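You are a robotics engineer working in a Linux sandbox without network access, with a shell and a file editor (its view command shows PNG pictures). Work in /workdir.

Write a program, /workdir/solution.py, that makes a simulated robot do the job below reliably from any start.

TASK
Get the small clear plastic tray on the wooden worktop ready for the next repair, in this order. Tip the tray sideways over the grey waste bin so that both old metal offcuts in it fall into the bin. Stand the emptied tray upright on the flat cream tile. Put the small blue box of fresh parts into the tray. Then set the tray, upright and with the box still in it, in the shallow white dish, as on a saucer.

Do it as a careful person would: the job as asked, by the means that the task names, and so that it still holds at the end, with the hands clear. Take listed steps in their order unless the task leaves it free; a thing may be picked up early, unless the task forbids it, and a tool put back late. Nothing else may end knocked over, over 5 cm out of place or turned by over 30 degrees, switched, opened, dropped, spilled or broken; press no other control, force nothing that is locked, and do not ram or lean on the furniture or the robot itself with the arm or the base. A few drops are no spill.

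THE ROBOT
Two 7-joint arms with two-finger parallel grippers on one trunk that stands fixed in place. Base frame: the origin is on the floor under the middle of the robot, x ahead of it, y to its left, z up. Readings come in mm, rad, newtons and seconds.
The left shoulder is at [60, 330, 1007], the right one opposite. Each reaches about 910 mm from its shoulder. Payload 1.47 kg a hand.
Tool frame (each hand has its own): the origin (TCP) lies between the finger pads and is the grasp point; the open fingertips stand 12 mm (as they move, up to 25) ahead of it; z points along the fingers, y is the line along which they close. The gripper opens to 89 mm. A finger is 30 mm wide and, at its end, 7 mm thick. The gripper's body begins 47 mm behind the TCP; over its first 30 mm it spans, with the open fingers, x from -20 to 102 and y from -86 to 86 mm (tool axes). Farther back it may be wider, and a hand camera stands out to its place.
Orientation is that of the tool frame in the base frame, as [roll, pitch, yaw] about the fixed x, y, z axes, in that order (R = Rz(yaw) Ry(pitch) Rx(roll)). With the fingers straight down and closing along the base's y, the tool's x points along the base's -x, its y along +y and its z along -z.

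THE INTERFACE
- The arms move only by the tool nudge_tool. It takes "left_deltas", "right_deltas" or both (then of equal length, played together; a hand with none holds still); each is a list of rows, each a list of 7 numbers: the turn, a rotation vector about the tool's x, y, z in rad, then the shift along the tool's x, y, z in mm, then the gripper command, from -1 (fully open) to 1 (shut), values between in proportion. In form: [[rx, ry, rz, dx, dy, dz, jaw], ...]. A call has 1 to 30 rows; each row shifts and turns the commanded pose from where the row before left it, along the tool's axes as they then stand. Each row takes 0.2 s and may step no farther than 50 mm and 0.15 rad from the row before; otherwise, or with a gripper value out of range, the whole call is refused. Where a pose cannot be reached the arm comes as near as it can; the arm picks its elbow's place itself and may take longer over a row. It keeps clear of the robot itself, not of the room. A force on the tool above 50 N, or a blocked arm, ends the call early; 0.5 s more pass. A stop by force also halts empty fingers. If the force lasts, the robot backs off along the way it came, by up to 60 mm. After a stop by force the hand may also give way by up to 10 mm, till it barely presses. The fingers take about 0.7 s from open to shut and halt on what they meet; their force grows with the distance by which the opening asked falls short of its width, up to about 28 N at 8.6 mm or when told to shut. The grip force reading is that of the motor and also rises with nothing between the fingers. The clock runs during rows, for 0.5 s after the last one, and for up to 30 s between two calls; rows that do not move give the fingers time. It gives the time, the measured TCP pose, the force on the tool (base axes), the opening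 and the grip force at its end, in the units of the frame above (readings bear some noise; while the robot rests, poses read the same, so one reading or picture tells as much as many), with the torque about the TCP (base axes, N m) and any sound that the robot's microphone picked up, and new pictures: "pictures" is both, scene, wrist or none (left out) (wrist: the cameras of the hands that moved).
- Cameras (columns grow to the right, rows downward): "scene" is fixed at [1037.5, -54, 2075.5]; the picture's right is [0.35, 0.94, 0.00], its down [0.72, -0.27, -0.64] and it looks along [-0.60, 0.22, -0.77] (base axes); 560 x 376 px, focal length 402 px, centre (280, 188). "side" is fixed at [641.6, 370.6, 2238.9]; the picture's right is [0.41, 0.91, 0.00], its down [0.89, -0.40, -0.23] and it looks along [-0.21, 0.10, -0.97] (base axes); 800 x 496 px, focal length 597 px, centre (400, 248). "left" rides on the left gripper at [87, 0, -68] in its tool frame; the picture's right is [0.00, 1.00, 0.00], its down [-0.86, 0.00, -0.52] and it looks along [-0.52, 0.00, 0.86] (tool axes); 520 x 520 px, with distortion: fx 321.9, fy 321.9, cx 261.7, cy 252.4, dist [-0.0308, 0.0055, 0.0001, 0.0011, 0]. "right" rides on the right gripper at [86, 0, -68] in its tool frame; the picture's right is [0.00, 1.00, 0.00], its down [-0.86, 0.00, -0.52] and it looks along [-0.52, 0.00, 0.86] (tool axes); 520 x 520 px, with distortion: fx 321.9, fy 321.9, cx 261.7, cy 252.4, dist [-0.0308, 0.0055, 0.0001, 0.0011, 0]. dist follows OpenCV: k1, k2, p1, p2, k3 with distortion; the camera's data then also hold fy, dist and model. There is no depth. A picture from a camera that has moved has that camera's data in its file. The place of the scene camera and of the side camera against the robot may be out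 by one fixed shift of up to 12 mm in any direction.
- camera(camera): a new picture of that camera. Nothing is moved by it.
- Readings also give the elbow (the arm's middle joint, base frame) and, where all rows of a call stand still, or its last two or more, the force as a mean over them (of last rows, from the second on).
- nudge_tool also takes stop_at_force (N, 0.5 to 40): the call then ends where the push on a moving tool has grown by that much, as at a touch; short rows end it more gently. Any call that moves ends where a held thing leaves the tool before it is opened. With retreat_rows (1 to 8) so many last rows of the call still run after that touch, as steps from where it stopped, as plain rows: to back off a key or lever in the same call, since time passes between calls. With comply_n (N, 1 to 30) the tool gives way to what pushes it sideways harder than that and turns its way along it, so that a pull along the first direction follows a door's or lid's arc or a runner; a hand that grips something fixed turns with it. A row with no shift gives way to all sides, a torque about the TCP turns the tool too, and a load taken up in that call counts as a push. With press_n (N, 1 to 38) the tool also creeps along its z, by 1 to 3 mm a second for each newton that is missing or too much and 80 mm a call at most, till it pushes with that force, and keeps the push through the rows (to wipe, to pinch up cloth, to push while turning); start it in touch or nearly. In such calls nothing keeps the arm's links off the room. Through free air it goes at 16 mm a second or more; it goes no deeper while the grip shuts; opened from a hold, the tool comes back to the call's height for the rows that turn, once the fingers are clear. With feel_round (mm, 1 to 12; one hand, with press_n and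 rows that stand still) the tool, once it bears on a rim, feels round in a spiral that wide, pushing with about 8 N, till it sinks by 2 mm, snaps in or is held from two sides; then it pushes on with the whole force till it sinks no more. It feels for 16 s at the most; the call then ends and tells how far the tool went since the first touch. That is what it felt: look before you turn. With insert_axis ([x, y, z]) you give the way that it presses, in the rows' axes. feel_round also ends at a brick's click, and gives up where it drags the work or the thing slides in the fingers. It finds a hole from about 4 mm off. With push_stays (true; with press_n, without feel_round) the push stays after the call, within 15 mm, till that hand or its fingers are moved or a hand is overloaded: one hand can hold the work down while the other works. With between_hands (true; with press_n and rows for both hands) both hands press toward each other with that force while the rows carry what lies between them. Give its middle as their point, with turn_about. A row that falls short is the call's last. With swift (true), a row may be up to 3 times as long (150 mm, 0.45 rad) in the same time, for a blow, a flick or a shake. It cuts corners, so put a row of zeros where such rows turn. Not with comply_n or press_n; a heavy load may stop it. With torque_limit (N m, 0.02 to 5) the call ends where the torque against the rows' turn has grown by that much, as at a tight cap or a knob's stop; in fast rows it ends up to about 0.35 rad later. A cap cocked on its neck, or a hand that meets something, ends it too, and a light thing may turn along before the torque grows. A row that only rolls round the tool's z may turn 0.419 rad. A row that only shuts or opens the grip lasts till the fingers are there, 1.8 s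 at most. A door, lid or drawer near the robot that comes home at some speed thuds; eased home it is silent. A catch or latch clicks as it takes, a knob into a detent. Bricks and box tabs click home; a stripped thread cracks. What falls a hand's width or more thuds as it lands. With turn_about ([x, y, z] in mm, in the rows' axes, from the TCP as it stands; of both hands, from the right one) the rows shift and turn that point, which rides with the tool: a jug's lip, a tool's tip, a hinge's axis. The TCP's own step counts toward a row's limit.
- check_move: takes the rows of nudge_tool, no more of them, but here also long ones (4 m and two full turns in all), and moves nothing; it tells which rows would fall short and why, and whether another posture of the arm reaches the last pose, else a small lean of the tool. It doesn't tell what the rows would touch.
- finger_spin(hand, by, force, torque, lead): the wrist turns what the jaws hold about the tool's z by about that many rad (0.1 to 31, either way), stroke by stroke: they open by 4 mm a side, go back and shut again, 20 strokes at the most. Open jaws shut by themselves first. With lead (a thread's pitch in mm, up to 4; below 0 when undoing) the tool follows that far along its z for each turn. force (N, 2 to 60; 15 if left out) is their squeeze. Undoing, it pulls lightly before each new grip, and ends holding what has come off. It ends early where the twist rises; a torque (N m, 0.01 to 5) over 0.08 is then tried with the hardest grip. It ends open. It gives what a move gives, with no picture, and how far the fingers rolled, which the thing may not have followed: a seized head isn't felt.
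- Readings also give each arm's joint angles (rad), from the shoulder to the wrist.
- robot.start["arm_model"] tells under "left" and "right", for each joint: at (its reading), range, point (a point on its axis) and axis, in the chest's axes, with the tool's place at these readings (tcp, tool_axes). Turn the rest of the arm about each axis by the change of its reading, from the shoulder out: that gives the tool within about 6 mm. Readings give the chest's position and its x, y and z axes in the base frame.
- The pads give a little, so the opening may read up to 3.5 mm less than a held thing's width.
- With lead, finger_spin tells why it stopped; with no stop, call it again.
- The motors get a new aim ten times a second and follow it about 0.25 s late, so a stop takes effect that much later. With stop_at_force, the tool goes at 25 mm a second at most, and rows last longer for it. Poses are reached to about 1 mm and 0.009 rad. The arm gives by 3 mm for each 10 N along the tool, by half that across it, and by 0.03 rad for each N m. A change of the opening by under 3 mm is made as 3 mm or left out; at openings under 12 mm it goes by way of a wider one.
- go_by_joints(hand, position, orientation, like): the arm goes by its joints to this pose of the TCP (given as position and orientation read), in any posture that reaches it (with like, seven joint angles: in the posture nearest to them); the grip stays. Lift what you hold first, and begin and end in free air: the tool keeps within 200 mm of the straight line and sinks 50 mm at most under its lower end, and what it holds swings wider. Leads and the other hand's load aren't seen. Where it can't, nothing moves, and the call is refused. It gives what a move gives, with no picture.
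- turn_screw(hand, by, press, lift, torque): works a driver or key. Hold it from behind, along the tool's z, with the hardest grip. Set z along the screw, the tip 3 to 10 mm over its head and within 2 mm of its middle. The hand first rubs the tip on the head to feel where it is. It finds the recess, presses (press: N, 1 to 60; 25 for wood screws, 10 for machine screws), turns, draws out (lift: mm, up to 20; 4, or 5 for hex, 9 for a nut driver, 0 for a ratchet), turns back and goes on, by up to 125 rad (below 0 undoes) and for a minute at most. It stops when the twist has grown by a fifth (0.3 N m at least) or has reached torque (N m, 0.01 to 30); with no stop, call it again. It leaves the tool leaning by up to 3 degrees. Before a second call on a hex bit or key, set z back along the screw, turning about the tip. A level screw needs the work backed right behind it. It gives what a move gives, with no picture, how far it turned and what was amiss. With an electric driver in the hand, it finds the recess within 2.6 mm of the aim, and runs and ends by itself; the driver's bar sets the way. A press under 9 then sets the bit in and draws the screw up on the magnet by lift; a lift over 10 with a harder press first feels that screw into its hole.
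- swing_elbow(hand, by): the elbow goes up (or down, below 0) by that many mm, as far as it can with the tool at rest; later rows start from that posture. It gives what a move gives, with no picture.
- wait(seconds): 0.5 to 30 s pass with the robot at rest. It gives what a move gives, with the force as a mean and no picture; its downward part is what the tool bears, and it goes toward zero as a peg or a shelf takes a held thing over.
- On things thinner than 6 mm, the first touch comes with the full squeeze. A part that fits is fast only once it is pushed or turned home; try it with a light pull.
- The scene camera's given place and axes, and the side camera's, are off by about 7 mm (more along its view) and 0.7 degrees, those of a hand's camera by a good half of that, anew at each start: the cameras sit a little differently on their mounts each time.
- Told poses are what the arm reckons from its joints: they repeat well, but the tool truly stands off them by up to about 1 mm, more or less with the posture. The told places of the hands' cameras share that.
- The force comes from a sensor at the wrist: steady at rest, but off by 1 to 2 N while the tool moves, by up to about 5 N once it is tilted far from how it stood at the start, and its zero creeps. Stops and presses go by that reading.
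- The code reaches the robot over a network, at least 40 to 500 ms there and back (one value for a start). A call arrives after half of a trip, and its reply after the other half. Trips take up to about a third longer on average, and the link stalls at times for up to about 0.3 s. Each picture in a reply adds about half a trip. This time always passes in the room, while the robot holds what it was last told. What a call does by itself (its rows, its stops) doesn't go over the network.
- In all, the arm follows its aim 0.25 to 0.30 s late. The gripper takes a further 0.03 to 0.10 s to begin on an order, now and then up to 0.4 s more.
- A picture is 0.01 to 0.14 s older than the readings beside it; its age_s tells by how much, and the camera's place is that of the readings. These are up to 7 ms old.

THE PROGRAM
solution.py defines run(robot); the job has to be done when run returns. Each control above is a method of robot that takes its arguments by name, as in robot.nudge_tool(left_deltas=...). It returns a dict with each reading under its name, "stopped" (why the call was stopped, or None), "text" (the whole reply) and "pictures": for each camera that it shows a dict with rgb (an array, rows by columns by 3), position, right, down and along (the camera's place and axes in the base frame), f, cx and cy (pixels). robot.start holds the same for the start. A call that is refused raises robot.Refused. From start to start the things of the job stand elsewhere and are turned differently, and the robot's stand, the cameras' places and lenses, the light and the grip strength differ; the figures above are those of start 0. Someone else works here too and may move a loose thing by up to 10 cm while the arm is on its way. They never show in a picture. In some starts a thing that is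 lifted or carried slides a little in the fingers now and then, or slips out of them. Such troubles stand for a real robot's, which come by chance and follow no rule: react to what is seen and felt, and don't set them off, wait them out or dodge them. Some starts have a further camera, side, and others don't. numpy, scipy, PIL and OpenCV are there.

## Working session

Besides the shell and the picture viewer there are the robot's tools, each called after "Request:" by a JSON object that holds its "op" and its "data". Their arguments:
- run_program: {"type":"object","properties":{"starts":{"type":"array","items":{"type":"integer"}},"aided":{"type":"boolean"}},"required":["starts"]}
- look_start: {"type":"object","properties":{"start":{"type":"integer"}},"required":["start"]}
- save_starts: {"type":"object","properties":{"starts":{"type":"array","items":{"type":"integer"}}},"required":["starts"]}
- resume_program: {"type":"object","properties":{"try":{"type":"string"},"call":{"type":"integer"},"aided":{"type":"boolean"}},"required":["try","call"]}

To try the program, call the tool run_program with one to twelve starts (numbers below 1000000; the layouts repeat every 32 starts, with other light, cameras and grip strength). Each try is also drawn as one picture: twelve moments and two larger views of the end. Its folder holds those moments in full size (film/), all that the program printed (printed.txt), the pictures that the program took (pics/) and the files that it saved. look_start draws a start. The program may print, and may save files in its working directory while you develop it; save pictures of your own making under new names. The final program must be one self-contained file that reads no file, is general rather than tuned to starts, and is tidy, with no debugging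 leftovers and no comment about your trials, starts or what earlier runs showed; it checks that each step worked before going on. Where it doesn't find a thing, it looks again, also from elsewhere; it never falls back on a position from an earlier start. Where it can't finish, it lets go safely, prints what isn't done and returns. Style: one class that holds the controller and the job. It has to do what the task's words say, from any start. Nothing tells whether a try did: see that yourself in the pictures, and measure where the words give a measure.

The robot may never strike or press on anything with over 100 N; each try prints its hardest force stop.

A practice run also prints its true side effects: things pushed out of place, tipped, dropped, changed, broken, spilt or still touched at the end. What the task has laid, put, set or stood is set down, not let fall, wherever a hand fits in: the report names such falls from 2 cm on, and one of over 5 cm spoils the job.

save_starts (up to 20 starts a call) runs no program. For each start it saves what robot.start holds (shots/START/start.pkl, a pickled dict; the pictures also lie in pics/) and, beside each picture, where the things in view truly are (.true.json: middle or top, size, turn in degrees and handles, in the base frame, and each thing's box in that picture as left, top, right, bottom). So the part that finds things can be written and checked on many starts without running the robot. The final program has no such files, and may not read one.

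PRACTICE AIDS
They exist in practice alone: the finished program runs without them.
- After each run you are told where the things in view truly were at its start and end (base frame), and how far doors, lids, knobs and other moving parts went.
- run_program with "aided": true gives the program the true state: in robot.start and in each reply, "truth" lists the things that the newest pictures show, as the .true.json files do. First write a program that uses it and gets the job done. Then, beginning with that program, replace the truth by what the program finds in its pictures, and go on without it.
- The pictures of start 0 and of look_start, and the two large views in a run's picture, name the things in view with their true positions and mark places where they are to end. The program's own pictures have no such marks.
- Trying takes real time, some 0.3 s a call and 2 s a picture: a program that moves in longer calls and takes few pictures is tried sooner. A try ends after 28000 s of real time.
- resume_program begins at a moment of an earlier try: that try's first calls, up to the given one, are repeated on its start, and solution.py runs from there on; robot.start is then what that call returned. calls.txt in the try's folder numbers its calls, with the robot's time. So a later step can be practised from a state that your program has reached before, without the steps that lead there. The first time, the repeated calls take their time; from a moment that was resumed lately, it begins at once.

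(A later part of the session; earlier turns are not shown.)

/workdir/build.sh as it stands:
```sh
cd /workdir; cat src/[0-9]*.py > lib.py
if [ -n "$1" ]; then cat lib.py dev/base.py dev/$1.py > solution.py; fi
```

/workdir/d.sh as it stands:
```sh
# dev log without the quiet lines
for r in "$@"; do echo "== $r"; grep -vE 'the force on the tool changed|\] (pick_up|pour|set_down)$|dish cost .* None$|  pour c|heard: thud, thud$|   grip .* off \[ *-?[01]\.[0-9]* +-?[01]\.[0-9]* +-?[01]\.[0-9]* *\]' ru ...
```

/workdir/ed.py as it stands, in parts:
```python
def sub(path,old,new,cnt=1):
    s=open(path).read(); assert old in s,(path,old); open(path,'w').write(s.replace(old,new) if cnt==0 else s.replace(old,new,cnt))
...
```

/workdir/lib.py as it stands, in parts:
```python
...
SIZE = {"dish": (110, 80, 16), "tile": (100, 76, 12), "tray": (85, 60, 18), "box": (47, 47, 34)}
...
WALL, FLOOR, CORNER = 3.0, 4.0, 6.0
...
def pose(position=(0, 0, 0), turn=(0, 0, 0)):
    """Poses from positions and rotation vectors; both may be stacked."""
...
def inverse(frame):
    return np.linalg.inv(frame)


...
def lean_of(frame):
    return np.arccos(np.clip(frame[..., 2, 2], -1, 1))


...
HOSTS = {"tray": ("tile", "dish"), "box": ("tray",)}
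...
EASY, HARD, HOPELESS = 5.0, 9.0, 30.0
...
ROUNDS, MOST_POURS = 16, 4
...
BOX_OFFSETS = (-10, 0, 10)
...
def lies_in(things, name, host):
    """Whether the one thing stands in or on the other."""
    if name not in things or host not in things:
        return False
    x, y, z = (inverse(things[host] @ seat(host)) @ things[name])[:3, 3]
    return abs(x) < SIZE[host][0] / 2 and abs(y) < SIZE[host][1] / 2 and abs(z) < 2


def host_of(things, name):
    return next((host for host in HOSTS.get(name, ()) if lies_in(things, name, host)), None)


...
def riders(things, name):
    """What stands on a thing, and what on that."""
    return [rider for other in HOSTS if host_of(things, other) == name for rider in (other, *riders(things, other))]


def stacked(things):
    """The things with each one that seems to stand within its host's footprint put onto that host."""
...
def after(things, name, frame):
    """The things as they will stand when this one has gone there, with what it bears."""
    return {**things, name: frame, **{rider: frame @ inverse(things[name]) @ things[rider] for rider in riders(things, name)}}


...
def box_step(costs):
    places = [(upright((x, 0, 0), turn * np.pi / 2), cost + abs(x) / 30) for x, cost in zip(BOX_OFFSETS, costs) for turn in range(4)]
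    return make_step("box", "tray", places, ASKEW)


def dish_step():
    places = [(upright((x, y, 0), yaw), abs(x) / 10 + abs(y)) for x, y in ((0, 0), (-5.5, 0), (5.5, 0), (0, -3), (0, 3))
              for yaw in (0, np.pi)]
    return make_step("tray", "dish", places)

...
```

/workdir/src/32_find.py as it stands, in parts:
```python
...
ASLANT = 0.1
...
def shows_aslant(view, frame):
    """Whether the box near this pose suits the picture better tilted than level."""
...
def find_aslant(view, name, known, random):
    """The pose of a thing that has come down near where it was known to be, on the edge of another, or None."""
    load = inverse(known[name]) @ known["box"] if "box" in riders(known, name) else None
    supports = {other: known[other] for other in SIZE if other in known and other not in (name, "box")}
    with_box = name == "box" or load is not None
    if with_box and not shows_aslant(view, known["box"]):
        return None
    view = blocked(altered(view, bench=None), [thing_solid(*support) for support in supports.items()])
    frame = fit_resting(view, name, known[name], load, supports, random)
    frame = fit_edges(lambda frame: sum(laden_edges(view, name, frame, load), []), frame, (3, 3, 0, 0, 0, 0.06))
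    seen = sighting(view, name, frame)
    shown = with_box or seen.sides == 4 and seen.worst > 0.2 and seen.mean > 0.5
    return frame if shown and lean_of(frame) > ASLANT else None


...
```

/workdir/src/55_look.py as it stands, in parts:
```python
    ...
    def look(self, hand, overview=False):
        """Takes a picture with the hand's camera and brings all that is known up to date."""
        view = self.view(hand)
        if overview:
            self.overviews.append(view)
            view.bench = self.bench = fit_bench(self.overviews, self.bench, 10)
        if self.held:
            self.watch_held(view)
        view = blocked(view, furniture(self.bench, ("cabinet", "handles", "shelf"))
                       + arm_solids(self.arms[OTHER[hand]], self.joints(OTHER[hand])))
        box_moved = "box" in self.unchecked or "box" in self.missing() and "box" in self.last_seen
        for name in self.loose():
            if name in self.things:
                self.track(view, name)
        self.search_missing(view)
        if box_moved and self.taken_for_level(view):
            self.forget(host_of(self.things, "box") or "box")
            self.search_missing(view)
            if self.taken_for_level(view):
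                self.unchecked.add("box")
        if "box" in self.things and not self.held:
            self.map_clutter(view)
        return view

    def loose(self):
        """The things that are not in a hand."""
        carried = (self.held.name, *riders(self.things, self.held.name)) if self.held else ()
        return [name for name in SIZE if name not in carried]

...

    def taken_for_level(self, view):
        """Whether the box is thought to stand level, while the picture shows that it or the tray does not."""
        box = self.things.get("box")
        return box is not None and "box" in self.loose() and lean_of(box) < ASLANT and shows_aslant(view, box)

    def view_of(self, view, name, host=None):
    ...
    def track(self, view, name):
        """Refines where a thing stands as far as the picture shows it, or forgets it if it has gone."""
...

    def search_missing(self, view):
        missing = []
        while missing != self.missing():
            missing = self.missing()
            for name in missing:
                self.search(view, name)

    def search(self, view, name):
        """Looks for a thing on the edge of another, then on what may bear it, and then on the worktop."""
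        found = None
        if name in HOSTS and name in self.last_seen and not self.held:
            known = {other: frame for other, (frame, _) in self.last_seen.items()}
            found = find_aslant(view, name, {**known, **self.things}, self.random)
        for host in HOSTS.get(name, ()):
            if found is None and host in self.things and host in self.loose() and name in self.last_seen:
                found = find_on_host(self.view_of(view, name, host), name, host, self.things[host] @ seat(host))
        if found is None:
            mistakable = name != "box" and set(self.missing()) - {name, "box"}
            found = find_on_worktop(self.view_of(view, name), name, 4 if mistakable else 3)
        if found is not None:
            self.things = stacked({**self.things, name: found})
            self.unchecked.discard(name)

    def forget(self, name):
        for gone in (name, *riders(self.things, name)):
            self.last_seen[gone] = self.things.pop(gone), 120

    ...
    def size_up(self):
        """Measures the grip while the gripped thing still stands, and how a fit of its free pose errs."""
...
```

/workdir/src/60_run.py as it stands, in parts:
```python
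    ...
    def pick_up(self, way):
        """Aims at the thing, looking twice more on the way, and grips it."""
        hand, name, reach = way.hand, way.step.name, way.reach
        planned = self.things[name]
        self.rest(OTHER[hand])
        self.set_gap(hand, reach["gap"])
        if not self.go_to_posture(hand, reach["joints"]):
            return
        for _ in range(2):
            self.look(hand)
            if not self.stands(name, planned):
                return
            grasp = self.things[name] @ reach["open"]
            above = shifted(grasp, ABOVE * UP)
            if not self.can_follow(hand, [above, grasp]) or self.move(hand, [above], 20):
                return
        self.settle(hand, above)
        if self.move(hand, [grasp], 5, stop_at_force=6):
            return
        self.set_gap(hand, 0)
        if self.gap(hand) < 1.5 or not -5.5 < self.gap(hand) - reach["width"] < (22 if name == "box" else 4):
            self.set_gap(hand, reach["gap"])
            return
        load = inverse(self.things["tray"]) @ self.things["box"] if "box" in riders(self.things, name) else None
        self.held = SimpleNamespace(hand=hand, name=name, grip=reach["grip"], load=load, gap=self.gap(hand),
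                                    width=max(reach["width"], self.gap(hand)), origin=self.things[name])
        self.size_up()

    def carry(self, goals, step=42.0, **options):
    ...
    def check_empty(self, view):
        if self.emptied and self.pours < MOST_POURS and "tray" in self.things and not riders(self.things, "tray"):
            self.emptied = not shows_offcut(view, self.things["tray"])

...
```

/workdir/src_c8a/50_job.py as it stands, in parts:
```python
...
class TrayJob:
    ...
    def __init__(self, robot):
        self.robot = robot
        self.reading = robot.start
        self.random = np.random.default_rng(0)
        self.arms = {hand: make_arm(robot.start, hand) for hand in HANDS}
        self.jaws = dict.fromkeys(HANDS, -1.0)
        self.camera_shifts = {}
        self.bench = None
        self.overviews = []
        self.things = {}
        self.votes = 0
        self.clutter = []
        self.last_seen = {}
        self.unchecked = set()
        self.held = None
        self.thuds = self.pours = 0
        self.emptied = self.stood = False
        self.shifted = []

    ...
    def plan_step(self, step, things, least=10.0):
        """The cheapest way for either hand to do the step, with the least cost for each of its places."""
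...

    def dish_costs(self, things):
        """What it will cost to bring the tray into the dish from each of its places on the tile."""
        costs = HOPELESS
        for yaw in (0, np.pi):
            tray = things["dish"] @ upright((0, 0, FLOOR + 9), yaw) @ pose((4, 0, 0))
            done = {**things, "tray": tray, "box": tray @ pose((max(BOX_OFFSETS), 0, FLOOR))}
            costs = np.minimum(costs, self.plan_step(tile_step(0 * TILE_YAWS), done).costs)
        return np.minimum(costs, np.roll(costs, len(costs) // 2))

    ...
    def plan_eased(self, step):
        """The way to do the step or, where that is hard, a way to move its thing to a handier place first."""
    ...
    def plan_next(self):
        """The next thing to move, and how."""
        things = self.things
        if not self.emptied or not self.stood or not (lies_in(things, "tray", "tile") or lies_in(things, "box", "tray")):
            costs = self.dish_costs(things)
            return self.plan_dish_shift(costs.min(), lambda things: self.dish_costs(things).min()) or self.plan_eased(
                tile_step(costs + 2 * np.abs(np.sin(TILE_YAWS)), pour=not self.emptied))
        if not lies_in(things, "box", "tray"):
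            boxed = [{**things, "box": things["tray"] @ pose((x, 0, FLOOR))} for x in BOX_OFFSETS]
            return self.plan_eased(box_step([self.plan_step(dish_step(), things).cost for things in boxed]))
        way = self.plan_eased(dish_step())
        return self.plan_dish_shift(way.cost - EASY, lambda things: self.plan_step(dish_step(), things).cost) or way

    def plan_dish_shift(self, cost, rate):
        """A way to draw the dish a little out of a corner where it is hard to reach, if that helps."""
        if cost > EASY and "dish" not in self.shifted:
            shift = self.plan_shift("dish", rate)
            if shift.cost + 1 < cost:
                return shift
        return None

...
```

```bash
cd /workdir; export OMP_NUM_THREADS=1 OPENBLAS_NUM_THREADS=1; python - <<'E'
from ed import sub
sub('src/32_find.py','''    """The pose of a thing that has come down near where it was known to be, on the edge of another, or None."""
    load = inverse(known[name]) @ known["box"] if "box" in riders(known, name) else None
    supports = {other: known[other] for other in SIZE if other in known and other not in (name, "box")}
    with_box = name == "box" or load is not None
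    if with_box and not shows_aslant(view, known["box"]):
        return None
''','''    """The pose of a thing that has come down near where it was known to be, on the edge of another, or None."""
    load = inverse(known[name]) @ known["box"] if "box" in riders(known, name) else None
    supports = {other: known[other] for other in SIZE if other in known and other not in (name, "box")}
    with_box = name == "box" or load is not None
    if with_box and lean_of(known["box"]) < ASLANT and not shows_aslant(view, known["box"]):
        return None
''')
sub('src/55_look.py','''        box_moved = "box" in self.unchecked or "box" in self.missing() and "box" in self.last_seen
        for name in self.loose():
            if name in self.things:
                self.track(view, name)
        self.search_missing(view)
        if box_moved and self.taken_for_level(view):
            self.forget(host_of(self.things, "box") or "box")
            self.search_missing(view)
            if self.taken_for_level(view):
                self.unchecked.add("box")
        if "box" in self.things and not self.held:
''','''        if "box" in self.unchecked and self.handled in self.things and not self.held:
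            self.check_level(view, self.known()["box"])
        for name in self.loose():
            if name in self.things:
                self.track(view, name)
        missing = []
        while missing != self.missing():
            missing = self.missing()
            for name in missing:
                self.search(view, name)
        if "box" in self.things and not self.held:
''')
sub('src/55_look.py','''    def taken_for_level(self, view):
        """Whether the box is thought to stand level, while the picture shows that it or the tray does not."""
        box = self.things.get("box")
        return box is not None and "box" in self.loose() and lean_of(box) < ASLANT and shows_aslant(view, box)
''','''    def known(self):
        """Where the things stand or, if they are missing, were last seen."""
        return {**{name: frame for name, (frame, _) in self.last_seen.items()}, **self.things}

    def check_level(self, view, box):
        """Forgets the thing that was last handled if the box, which should stand level, shows aslant."""
        if lean_of(box) < ASLANT and shows_aslant(view, box):
            self.forget(self.handled)
''')
sub('src/55_look.py','''    def search_missing(self, view):
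        missing = []
        while missing != self.missing():
            missing = self.missing()
            for name in missing:
                self.search(view, name)

''','')
sub('src/55_look.py','''        found = None
        if name in HOSTS and name in self.last_seen and not self.held:
            known = {other: frame for other, (frame, _) in self.last_seen.items()}
            found = find_aslant(view, name, {**known, **self.things}, self.random)
        for host''','''        fallen = name == self.handled and name in HOSTS and not self.held
        found = find_aslant(view, name, self.known(), self.random) if fallen else None
        if found is not None:
            self.things, self.unchecked = after(self.known(), name, found), set()
            return
        for host''')
sub('src/55_look.py','''            self.things = stacked({**self.things, name: found})
            self.unchecked.discard(name)
''','''            self.things = stacked({**self.things, name: found})
            self.unchecked.discard(name)
            if name == "box" and host_of(self.things, name):
                self.unchecked.add(name)
''')
sub('src/55_look.py','''            missing = self.missing()
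            for name in missing:
                self.search(view, name)
''','''            missing = self.missing()
            for name in missing:
                if name not in self.things:
                    self.search(view, name)
''')
sub('src/50_job.py','        self.held = None\n        self.thuds','        self.held = self.handled = None\n        self.thuds')
sub('src/60_run.py','''origin=self.things[name])
        self.size_up()''','''origin=self.things[name])
        self.handled = name
        self.size_up()''')
sub('src/60_run.py','''self.pours < MOST_POURS and "tray" in self.things and not riders(self.things, "tray"):''','''not self.stood and self.pours < MOST_POURS and "tray" in self.things:''')
sub('src/50_job.py','''        if not lies_in(things, "box", "tray"):
            boxed = [{**things, "box": things["tray"] @ pose((x, 0, FLOOR))} for x in BOX_OFFSETS]
            return self.plan_eased(box_step([self.plan_step(dish_step(), things).cost for things in boxed]))
        way = self.plan_eased(dish_step())
        return self.plan_dish_shift(way.cost - EASY, lambda things: self.plan_step(dish_step(), things).cost) or way
''','''        way = None
        if lies_in(things, "box", "tray"):
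            way = self.plan_eased(dish_step())
            way = self.plan_dish_shift(way.cost - EASY, self.dish_cost) or way
            if way.hand:
                return way
        # The box goes, or goes anew, where it leaves the fingers room to take the tray to the dish.
        costs = [self.dish_cost({**things, "box": things["tray"] @ pose((x, 0, FLOOR))}) for x in BOX_OFFSETS]
        return way if way and min(costs) >= HOPELESS else self.plan_eased(box_step(costs))
''')
sub('src/50_job.py','''    def dish_costs(self, things):''','''    def dish_cost(self, things):
        return self.plan_step(dish_step(), things).cost

    def dish_costs(self, things):''')
E
grep -n 'dish_costs\|dish_cost' dev/*.py src/*.py; sed -n '/def search(self/,/def forget/p' src/55_look.py
```

```text
src/50_job.py:146:    def dish_cost(self, things):
src/50_job.py:149:    def dish_costs(self, things):
src/50_job.py:205:            costs = self.dish_costs(things)
src/50_job.py:206:            return self.plan_dish_shift(costs.min(), lambda things: self.dish_costs(things).min()) or self.plan_eased(
src/50_job.py:211:            way = self.plan_dish_shift(way.cost - EASY, self.dish_cost) or way
src/50_job.py:215:        costs = [self.dish_cost({**things, "box": things["tray"] @ pose((x, 0, FLOOR))}) for x in BOX_OFFSETS]
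    def search(self, view, name):
        """Looks for a thing on the edge of another, then on what may bear it, and then on the worktop."""
        fallen = name == self.handled and name in HOSTS and not self.held
        found = find_aslant(view, name, self.known(), self.random) if fallen else None
        if found is not None:
            self.things, self.unchecked = after(self.known(), name, found), set()
            return
        for host in HOSTS.get(name, ()):
            if found is None and host in self.things and host in self.loose() and name in self.last_seen:
                found = find_on_host(self.view_of(view, name, host), name, host, self.things[host] @ seat(host))
        if found is None:
            mistakable = name != "box" and set(self.missing()) - {name, "box"}
            found = find_on_worktop(self.view_of(view, name), name, 4 if mistakable else 3)
        if found is not None:
            self.things = stacked({**self.things, name: found})
            self.unchecked.discard(name)
            if name == "box" and host_of(self.things, name):
                self.unchecked.add(name)

    def forget(self, name):
```

```bash
cd /workdir; sed -i 's/dish_costs/costs_from_tile/g; s/self\.dish_cost\b/self.cost_into_dish/g; s/def dish_cost(/def cost_into_dish(/' src/50_job.py; grep -n 'cost_into\|costs_from' src/*.py dev/*.py; sh build.sh; cat lib.py dev/base.py dev/real.py dev/sab.py > solution.py
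```

```text
src/50_job.py:146:    def cost_into_dish(self, things):
src/50_job.py:149:    def costs_from_tile(self, things):
src/50_job.py:205:            costs = self.costs_from_tile(things)
src/50_job.py:206:            return self.plan_dish_shift(costs.min(), lambda things: self.costs_from_tile(things).min()) or self.plan_eased(
src/50_job.py:211:            way = self.plan_dish_shift(way.cost - EASY, self.cost_into_dish) or way
src/50_job.py:215:        costs = [self.cost_into_dish({**things, "box": things["tray"] @ pose((x, 0, FLOOR))}) for x in BOX_OFFSETS]
```

Request:
{"op": "run_program", "data": {"starts": [58,59,48,67], "aided": true}}

```text
start 58: the program ran to its end; ended at 303 s after 196 calls; force stops 0; side effects: none; picture: runs/026_start58/film.png
truly, at the start (base frame, mm): screw tray middle [639.0, -180.0, 904.0], turned -146.0 degrees; waste bin middle [506.0, 67.0, 1030.0], turned 45.0 degrees; ceramic soldering tile middle [734.0, -259.0, 901.0], turned 80.0 degrees; motors box middle [699.0, 1.0, 912.0], turned -66.0 degrees; screw tray top [639.0, -180.0, 899.0], turned -146.0 degrees; parts dish middle [810.0, -138.0, 903.0], turned 45.0 degrees; cable box middle [831.0, 244.0, 1337.0], turned -42.0 degrees; masking tape middle [689.0, 237.0, 907.0], turned 45.0 degrees
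truly, at the end (base frame, mm): screw tray middle [807.0, -138.0, 908.0], turned -48.0 degrees; waste bin middle [506.0, 67.0, 1030.0], turned 45.0 degrees; ceramic soldering tile middle [734.0, -259.0, 901.0], turned 80.0 degrees; motors box middle [811.0, -136.0, 920.0], turned -137.0 degrees; screw tray top [807.0, -138.0, 903.0], turned -48.0 degrees; parts dish middle [807.0, -137.0, 903.0], turned 42.0 degrees; cable box middle [831.0, 244.0, 1337.0], turned -42.0 degrees; masking tape middle [689.0, 237.0, 907.0], turned 45.0 degrees
truly, parts that move: cameras drawer slides from 0 (shut) to 130 (open) mm: 0 at the start, 0 to 0 on the way, 0 at the end; kitchen scale tare button slides from 0 (shut) to 2 (open) mm: -0 at the start, -0 to -0 on the way, -0 at the end; motors drawer slides from 0 (shut) to 130 (open) mm: 0 at the start, 0 to 0 on the way, 0 at the end; shields drawer slides from 0 (shut) to 130 (open) mm: 0 at the start, 0 to 0 on the way, 0 at the end; boards drawer slides from 0 (shut) to 130 (open) mm: 0 at the start, 0 to 0 on the way, 0 at the end; picks drawer slides from 0 (shut) to 130 (open) mm: 0 at the start, 0 to 0 on the way, 0 at the end; grey cupboard drawer slides from 0 (shut) to 475 (open) mm: 0 at the start, 0 to 0 on the way, 0 at the end; tested drawer slides from 0 (shut) to 130 (open) mm: 0 at the start, 0 to 0 on the way, 0 at the end
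The job is done.

start 59: the program ran to its end; ended at 221 s after 143 calls; force stops 0; side effects: none; picture: runs/026_start59/film.png
truly, at the start (base frame, mm): screw tray middle [678.0, -78.0, 904.0], turned 176.0 degrees; waste bin middle [477.0, 72.0, 1030.0], turned -120.0 degrees; ceramic soldering tile middle [696.0, -249.0, 901.0], turned -41.0 degrees; motors box middle [810.0, -55.0, 912.0], turned -46.0 degrees; screw tray top [678.0, -78.0, 899.0], turned 176.0 degrees; parts dish middle [746.0, 11.0, 903.0], turned -46.0 degrees
truly, at the end (base frame, mm): screw tray middle [741.0, 16.0, 908.0], turned 45.0 degrees; waste bin middle [477.0, 72.0, 1030.0], turned -120.0 degrees; ceramic soldering tile middle [695.0, -249.0, 901.0], turned -41.0 degrees; motors box middle [738.0, 16.0, 920.0], turned -44.0 degrees; screw tray top [741.0, 16.0, 903.0], turned 45.0 degrees; parts dish middle [745.0, 13.0, 903.0], turned -45.0 degrees
truly, parts that move: cameras drawer slides from 0 (shut) to 130 (open) mm: 0 at the start, 0 to 0 on the way, 0 at the end; kitchen scale tare button slides from 0 (shut) to 2 (open) mm: -0 at the start, -0 to -0 on the way, -0 at the end; motors drawer slides from 0 (shut) to 130 (open) mm: 0 at the start, 0 to 0 on the way, 0 at the end; shields drawer slides from 0 (shut) to 130 (open) mm: 0 at the start, 0 to 0 on the way, 0 at the end; grey cupboard drawer slides from 0 (shut) to 475 (open) mm: 0 at the start, 0 to 0 on the way, 0 at the end; picks drawer slides from 0 (shut) to 130 (open) mm: 0 at the start, 0 to 0 on the way, 0 at the end; tested drawer slides from 0 (shut) to 130 (open) mm: 0 at the start, 0 to 0 on the way, 0 at the end
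The job is done.

start 48: the program ran to its end; ended at 677 s after 423 calls; force stops 0; side effects: none; picture: runs/026_start48/film.png
truly, at the start (base frame, mm): screw tray middle [699.0, -83.0, 904.0], turned -11.0 degrees; waste bin middle [575.0, 110.0, 1030.0], turned -39.0 degrees; ceramic soldering tile middle [754.0, -265.0, 901.0], turned 120.0 degrees; motors box middle [767.0, 43.0, 912.0], turned 71.0 degrees; screw tray top [699.0, -83.0, 899.0], turned -11.0 degrees; parts dish middle [876.0, -129.0, 903.0], turned 59.0 degrees
truly, at the end (base frame, mm): screw tray middle [845.0, -111.0, 908.0], turned 152.0 degrees; waste bin middle [575.0, 110.0, 1030.0], turned -39.0 degrees; ceramic soldering tile middle [755.0, -265.0, 901.0], turned 120.0 degrees; motors box middle [730.0, -154.0, 912.0], turned -13.0 degrees; screw tray top [845.0, -111.0, 903.0], turned 152.0 degrees; parts dish middle [841.0, -113.0, 903.0], turned 60.0 degrees
truly, parts that move: cameras drawer slides from 0 (shut) to 130 (open) mm: 0 at the start, 0 to 0 on the way, 0 at the end; motors drawer slides from 0 (shut) to 130 (open) mm: 0 at the start, 0 to 0 on the way, 0 at the end; kitchen scale tare button slides from 0 (shut) to 2 (open) mm: -0 at the start, -0 to -0 on the way, -0 at the end; shields drawer slides from 0 (shut) to 130 (open) mm: 0 at the start, 0 to 0 on the way, 0 at the end; boards drawer slides from 0 (shut) to 130 (open) mm: 0 at the start, 0 to 0 on the way, 0 at the end; grey cupboard drawer slides from 0 (shut) to 475 (open) mm: 0 at the start, 0 to 0 on the way, 0 at the end; picks drawer slides from 0 (shut) to 130 (open) mm: 0 at the start, 0 to 0 on the way, 0 at the end; tested drawer slides from 0 (shut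) to 130 (open) mm: 0 at the start, 0 to 0 on the way, 0 at the end
Not done: put the box into the tray; set the tray in the dish

start 67: the program ran to its end; ended at 256 s after 156 calls; force stops 0; side effects: none; picture: runs/026_start67/film.png
truly, at the start (base frame, mm): screw tray middle [631.0, -161.0, 904.0], turned 176.0 degrees; waste bin middle [508.0, 85.0, 1030.0], turned -53.0 degrees; ceramic soldering tile middle [721.0, -248.0, 901.0], turned -123.0 degrees; motors box middle [735.0, -42.0, 912.0], turned 100.0 degrees; screw tray top [631.0, -161.0, 899.0], turned 176.0 degrees; parts dish middle [818.0, -134.0, 903.0], turned 68.0 degrees
truly, at the end (base frame, mm): screw tray middle [815.0, -139.0, 908.0], turned 158.0 degrees; waste bin middle [508.0, 85.0, 1030.0], turned -52.0 degrees; ceramic soldering tile middle [721.0, -248.0, 901.0], turned -123.0 degrees; motors box middle [814.0, -149.0, 920.0], turned 68.0 degrees; screw tray top [815.0, -139.0, 903.0], turned 158.0 degrees; parts dish middle [818.0, -134.0, 903.0], turned 68.0 degrees
truly, parts that move: cameras drawer slides from 0 (shut) to 130 (open) mm: 0 at the start, 0 to 0 on the way, 0 at the end; motors drawer slides from 0 (shut) to 130 (open) mm: 0 at the start, 0 to 0 on the way, 0 at the end; boards drawer slides from 0 (shut) to 130 (open) mm: 0 at the start, 0 to 0 on the way, 0 at the end; shields drawer slides from 0 (shut) to 130 (open) mm: 0 at the start, 0 to 0 on the way, 0 at the end; picks drawer slides from 0 (shut) to 130 (open) mm: 0 at the start, 0 to 0 on the way, 0 at the end; kitchen scale tare button slides from 0 (shut) to 2 (open) mm: -0 at the start, -0 to -0 on the way, -0 at the end; tested drawer slides from 0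 (shut) to 130 (open) mm: 0 at the start, 0 to 0 on the way, 0 at the end; grey cupboard drawer slides from 0 (shut) to 475 (open) mm: 0 at the start, 0 to 0 on the way, 0 at the end
The job is done.
```

```bash
cd /workdir; sh d.sh 026_48 | sed -n '/SABOTAGE tray/,$p' | grep -v 'true tilt' | cut -c1-220 | head -60;  sh d.sh 026_58 026_59 026_67 | grep -A1 SABOT | cut -c1-150
```

```text
[90] box->trayrw47l40s | [108] SABOTAGE tray [-11. -11. 0.]
[113] look JUMP box [745.7, -253.0, 911.0] y-61 -> [745.0, -262.5, 918.2] y-61
[138] tray->dishrw3l40 | [150] SLID tray [-94.2 38.3 141.4] in thing [ 38.6 15.1 -169.2] t226.4 since grip 2.2 z1109 n5
[150] nudge r n5 t226.4 stopped in row 5 (right hand): the held thing left the tool; the commanded pose is now the measured one heard: thud
[150] LOST tray
[156] look +tray; +box; ERR box [-2.4 0.5 0. ] -5
[161] look ERR box [-1.3 0.8 -0. ] -5
[161] box->trayrw47l50s | [187] tray->Nonerw3l50 | [195] MOVED box [775.0, -276.0, 911.0] y103 -> [766.0, -285.0, 911.0] y117 pick_up
[203] look slid tray [-0.1 -0.3 2.1] 1deg depth 11.4
[213] tray->dishrw3l40 | [228] SABOTAGE dish [-17. 12. 0.]
[234] look JUMP tray [842.7, -118.0, 899.0] y-118 -> [835.4, -112.6, 905.2] y-120; JUMP box [842.9, -113.0, 903.0] y-28 -> [836.5, -107.9, 909.6] y-30
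[257] look +tray; ERR tray [ 4. -4.5 -1.1] -1; +box
[257] none5s | [261] look +tray; ERR tray [ 14.8 -11.9 -0.9] -0; +box; ERR box [ 4.9 -6.8 0.4] 0
[261] tray->dishrw3l40 | [265] look ERR tray [ 14.8 -11.9 -0.9] -0
[267] look ERR tray [ 14.8 -11.9 -0.9] -0
[273] look ERR tray [16.5 -8.4 -0.2] 0
[275] look ERR tray [16.5 -8.3 -1.1] -0
[277] look ERR tray [15.7 -7.8 -3.6] -0
[279] look ERR tray [ 20.1 -10.9 -5.5] -0; ERR box [ 7.5 -6.2 -3.2] -1; slid tray [ 0.1 -6.8 1.6] 3deg depth 10.3
[287] look JUMP tray [840.6, -121.0, 899.0] y-118 -> [829.1, -111.1, 906.2] y-116; ERR tray [ 8.1 -2.2 -1.1] 2; JUMP box [837.4, -116.0, 903.0] y-29 -
[287] none4s | [293] look +tray; ERR tray [11.3 -5.7 -2. ] 3; +box
[293] box->trayrw47l50s | [298] look ERR tray [ 7.6 -4.8 -1.2] 1
[300] look ERR tray [ 9.8 -5.2 -1.7] 1
[302] MOVED tray [823.0, -110.0, 907.0] y-118 -> [829.0, -116.0, 907.0] y-107 pick_up
[304] grip box gap 47.5 off [-6.5 1. 0.3] -5 bias [-0.4 -0.2 -2.9] 1 depth 16.7
[304] NO CARRY
[304] LET GO box None
[309] look ERR tray [ 7.3 3.8 -0.4] -1
[309] box->trayrw47l50s | [312] look JUMP tray [830.7, -112.5, 905.8] y-116 -> [822.3, -114.8, 907.1] y-115
[318] grip box gap 46.8 off [-7.6 1. 1.1] -4 bias [ 0. -0.2 -2.4] 0 depth 15.9
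[320] look ERR tray [-6.5 4.5 0.9] -9
[322] look ERR tray [-6.5 4.5 0.9] -9
[324] look ERR tray [-6.5 4.5 0.9] -9
[333] look ERR tray [-4.7 -7.4 -0.3] 6
[335] look ERR tray [-4.7 -7.4 -0.3] 6
[337] look ERR tray [-4.7 -7.4 -0.3] 6
[342] look ERR tray [ -7.7 -10.4 0.7] 9
[344] look ERR tray [ -7.7 -10.4 0.7] 9
[346] look ERR tray [ -5. -13.3 -0. ] 8
[348] MOVED tray [836.0, -110.0, 905.0] y-116 -> [845.0, -111.0, 899.0] y-118 set_down
[352] look ERR tray [-14. -12.3 6. ] 10
[354] look FORGOT tray
[354] peek
[365] SLID box [-3. -0.1 3.3] in thing [ 0.5 0. -4.5] t577.4 since grip 56.3 z1104 n3
[366] look slid box [-0.4 -0.9 5.3] 1deg depth 10.5
[401] look +tray; ERR tray [ -88.7 -131.2 8. ] 57
[401] box->trayrw47l20s | [415] look FORGOT tray
[415] MOVED box [676.0, -188.0, 895.0] y77 -> [722.0, -159.0, 895.0] y77 pick_up
[416] MOVED box [722.0, -159.0, 895.0] y77 -> [730.0, -154.0, 895.0] y77 pick_up
[417] look JUMP box [674.4, -187.8, 895.0] y-14 -> [722.3, -157.9, 895.0] y-14; ERR box [-7.7 -3.9 0. ] -1
[423] END ['put the box into the tray', 'set the tray in the dish'] 677.4
[36] SABOTAGE tile [-42. 12. 0.]
[42] look JUMP tray [733.4, -257.4, 907.0] y-129 -> [687.3, -246.5, 904.8] y-128
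--
[85] SABOTAGE tray [-13. 6. 0.]
[90] look JUMP box [735.1, -253.2, 911.0] y-9 -> [728.4, -252.9, 918.3] y-10
--
[135] SABOTAGE dish [-12. 12. 0.]
[141] look JUMP tray [808.3, -139.7, 899.0] y-135 -> [807.4, -124.6, 905.2] y-133; ERR tray [11.7 5.1 -1. ] 1; JUMP box [809.6, -137.5, 903.0] y-45 ->
--
[40] SABOTAGE tile [29. 32. 0.]
[46] look JUMP tray [695.5, -249.7, 907.0] y-41 -> [729.4, -212.8, 903.7] y-39
--
[70] box->trayrw47l40s | [86] SABOTAGE tray [-5. -4. 0.]
[92] tray->dishrw3l40 | [108] SABOTAGE dish [ 9. 15. 0.]
[114] look JUMP tray [744.6, 14.5, 899.0] y-46 -> [744.1, 23.7, 910.2] y-40; ERR tray [-5.1 -0.9 4. ] 0; JUMP box [736.9, 24.1, 903.0] y-43 -> [735.5,
--
[30] SABOTAGE tile [-32. 24. 0.]
[36] look JUMP tray [718.6, -248.8, 907.0] y57 -> [676.4, -221.9, 903.7] y57
--
[77] SABOTAGE tray [-12. 7. 0.]
[82] tray->dishrw3l40 | [92] nudge r n6 t158.2 stopped in row 5 (right hand): the held thing left the tool; the commanded pose is now the measured one
--
[99] tray->dishrw3l40 | [116] SABOTAGE dish [-15. 5. 0.]
[122] look JUMP tray [815.5, -138.8, 899.0] y67 -> [800.2, -132.8, 906.2] y69; JUMP box [813.3, -148.6, 903.0] y66 -> [799.0, -143.0, 909.7] y67
```

```bash
cd /workdir; grep -l LOST runs/0{15,16,17,18,19,20,21,22,23,24,25,26}_*/dev.txt | while read f; do echo "$f: $(grep -B3 LOST $f | grep -E 'left the tool|LOST' | sed -E 's/stopped in row ([0-9]+).*tool; the commanded pose is now the measured one/row\1/; s/ gf.*F\[[^]]*\]//; s/  +/ /g' | tr '\n' ' ' | cut -c1-260)"; done; sed -n '/^\[\(14[4-9]\|150\)\]/p' runs/026_start48/dev.txt | cut -c1-200;  sed -n '144,151p' runs/026_start48/calls.txt
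```

```text
runs/015_start21/dev.txt: [25] nudge r n18 t47.5 p[552.4, 82.4, 1261.1] gap 0.0 row14 heard: thud [25] LOST tray [47] nudge r n6 t97.6 p[679.5, -89.8, 970.4] gap 0.0 row6 [47] LOST tray [118] nudge r n7 t254.4 p[630.6, -77.6, 973.3] gap 0.0 row5 [118] LOST tray 
runs/015_start27/dev.txt: [85] LOST tray [180] nudge r n7 t308.5 p[717.4, -116.9, 986.3] gap 0.0 row7 [180] LOST tray 
runs/016_start18/dev.txt: [77] nudge r n6 t141.5 p[673.0, -316.1, 1004.3] gap 0.0 row6 [77] LOST tray 
runs/016_start2/dev.txt: [86] nudge r n6 t150.9 p[783.2, -343.8, 1004.4] gap 0.0 row6 [86] LOST tray 
runs/017_start18/dev.txt: [54] nudge r n12 t105.5 p[700.2, -158.7, 1013.6] gap 0.0 row4 [54] LOST box 
runs/021_start55/dev.txt: [74] nudge r n6 t121.3 p[775.8, -148.5, 1004.1] gap 0.0 row6 [74] LOST tray 
runs/025_start67/dev.txt: [96] nudge r n6 t161.3 p[739.8, -214.3, 1003.6] gap 0.0 row6 [96] LOST tray [111] nudge r n6 t182.2 p[743.3, -207.4, 1003.1] gap 0.0 row6 [111] LOST tray 
runs/026_start48/dev.txt: [150] nudge r n5 t226.4 p[755.5, -287.3, 1109.2] gap 0.0 row5 heard: thud [150] LOST tray 
runs/026_start67/dev.txt: [92] nudge r n6 t158.2 p[741.0, -216.0, 996.0] gap 0.0 row5 [92] LOST tray 
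[147]   grip tray gap 2.9 off [-0.2 -0.  -0.2] -0 bias [-0.1 -0.9 -0.3] 1 depth 12.7
[150]   SLID tray [-94.2  38.3 141.4] in thing [  38.6   15.1 -169.2] t226.4 since grip 2.2 z1109 n5
[150]   nudge r n5 t226.4 p[755.5, -287.3, 1109.2] gap 0.0 gf 23.0 F[0.0, -0.3, -0.2] stopped in row 5 (right hand): the held thing left the tool; the commanded pose is now the measured one heard: thu
[150] LOST tray
144 216.3 s nudge_tool
145 219.7 s nudge_tool
146 221.2 s nudge_tool
147 221.3 s camera
148 224.2 s nudge_tool
149 224.3 s camera
150 226.4 s nudge_tool
151 227.7 s nudge_tool
```

```bash
cd /workdir; rm -rf src_c9a; cp -r src src_c9a; sh build.sh real
```

```text
(no output)
```

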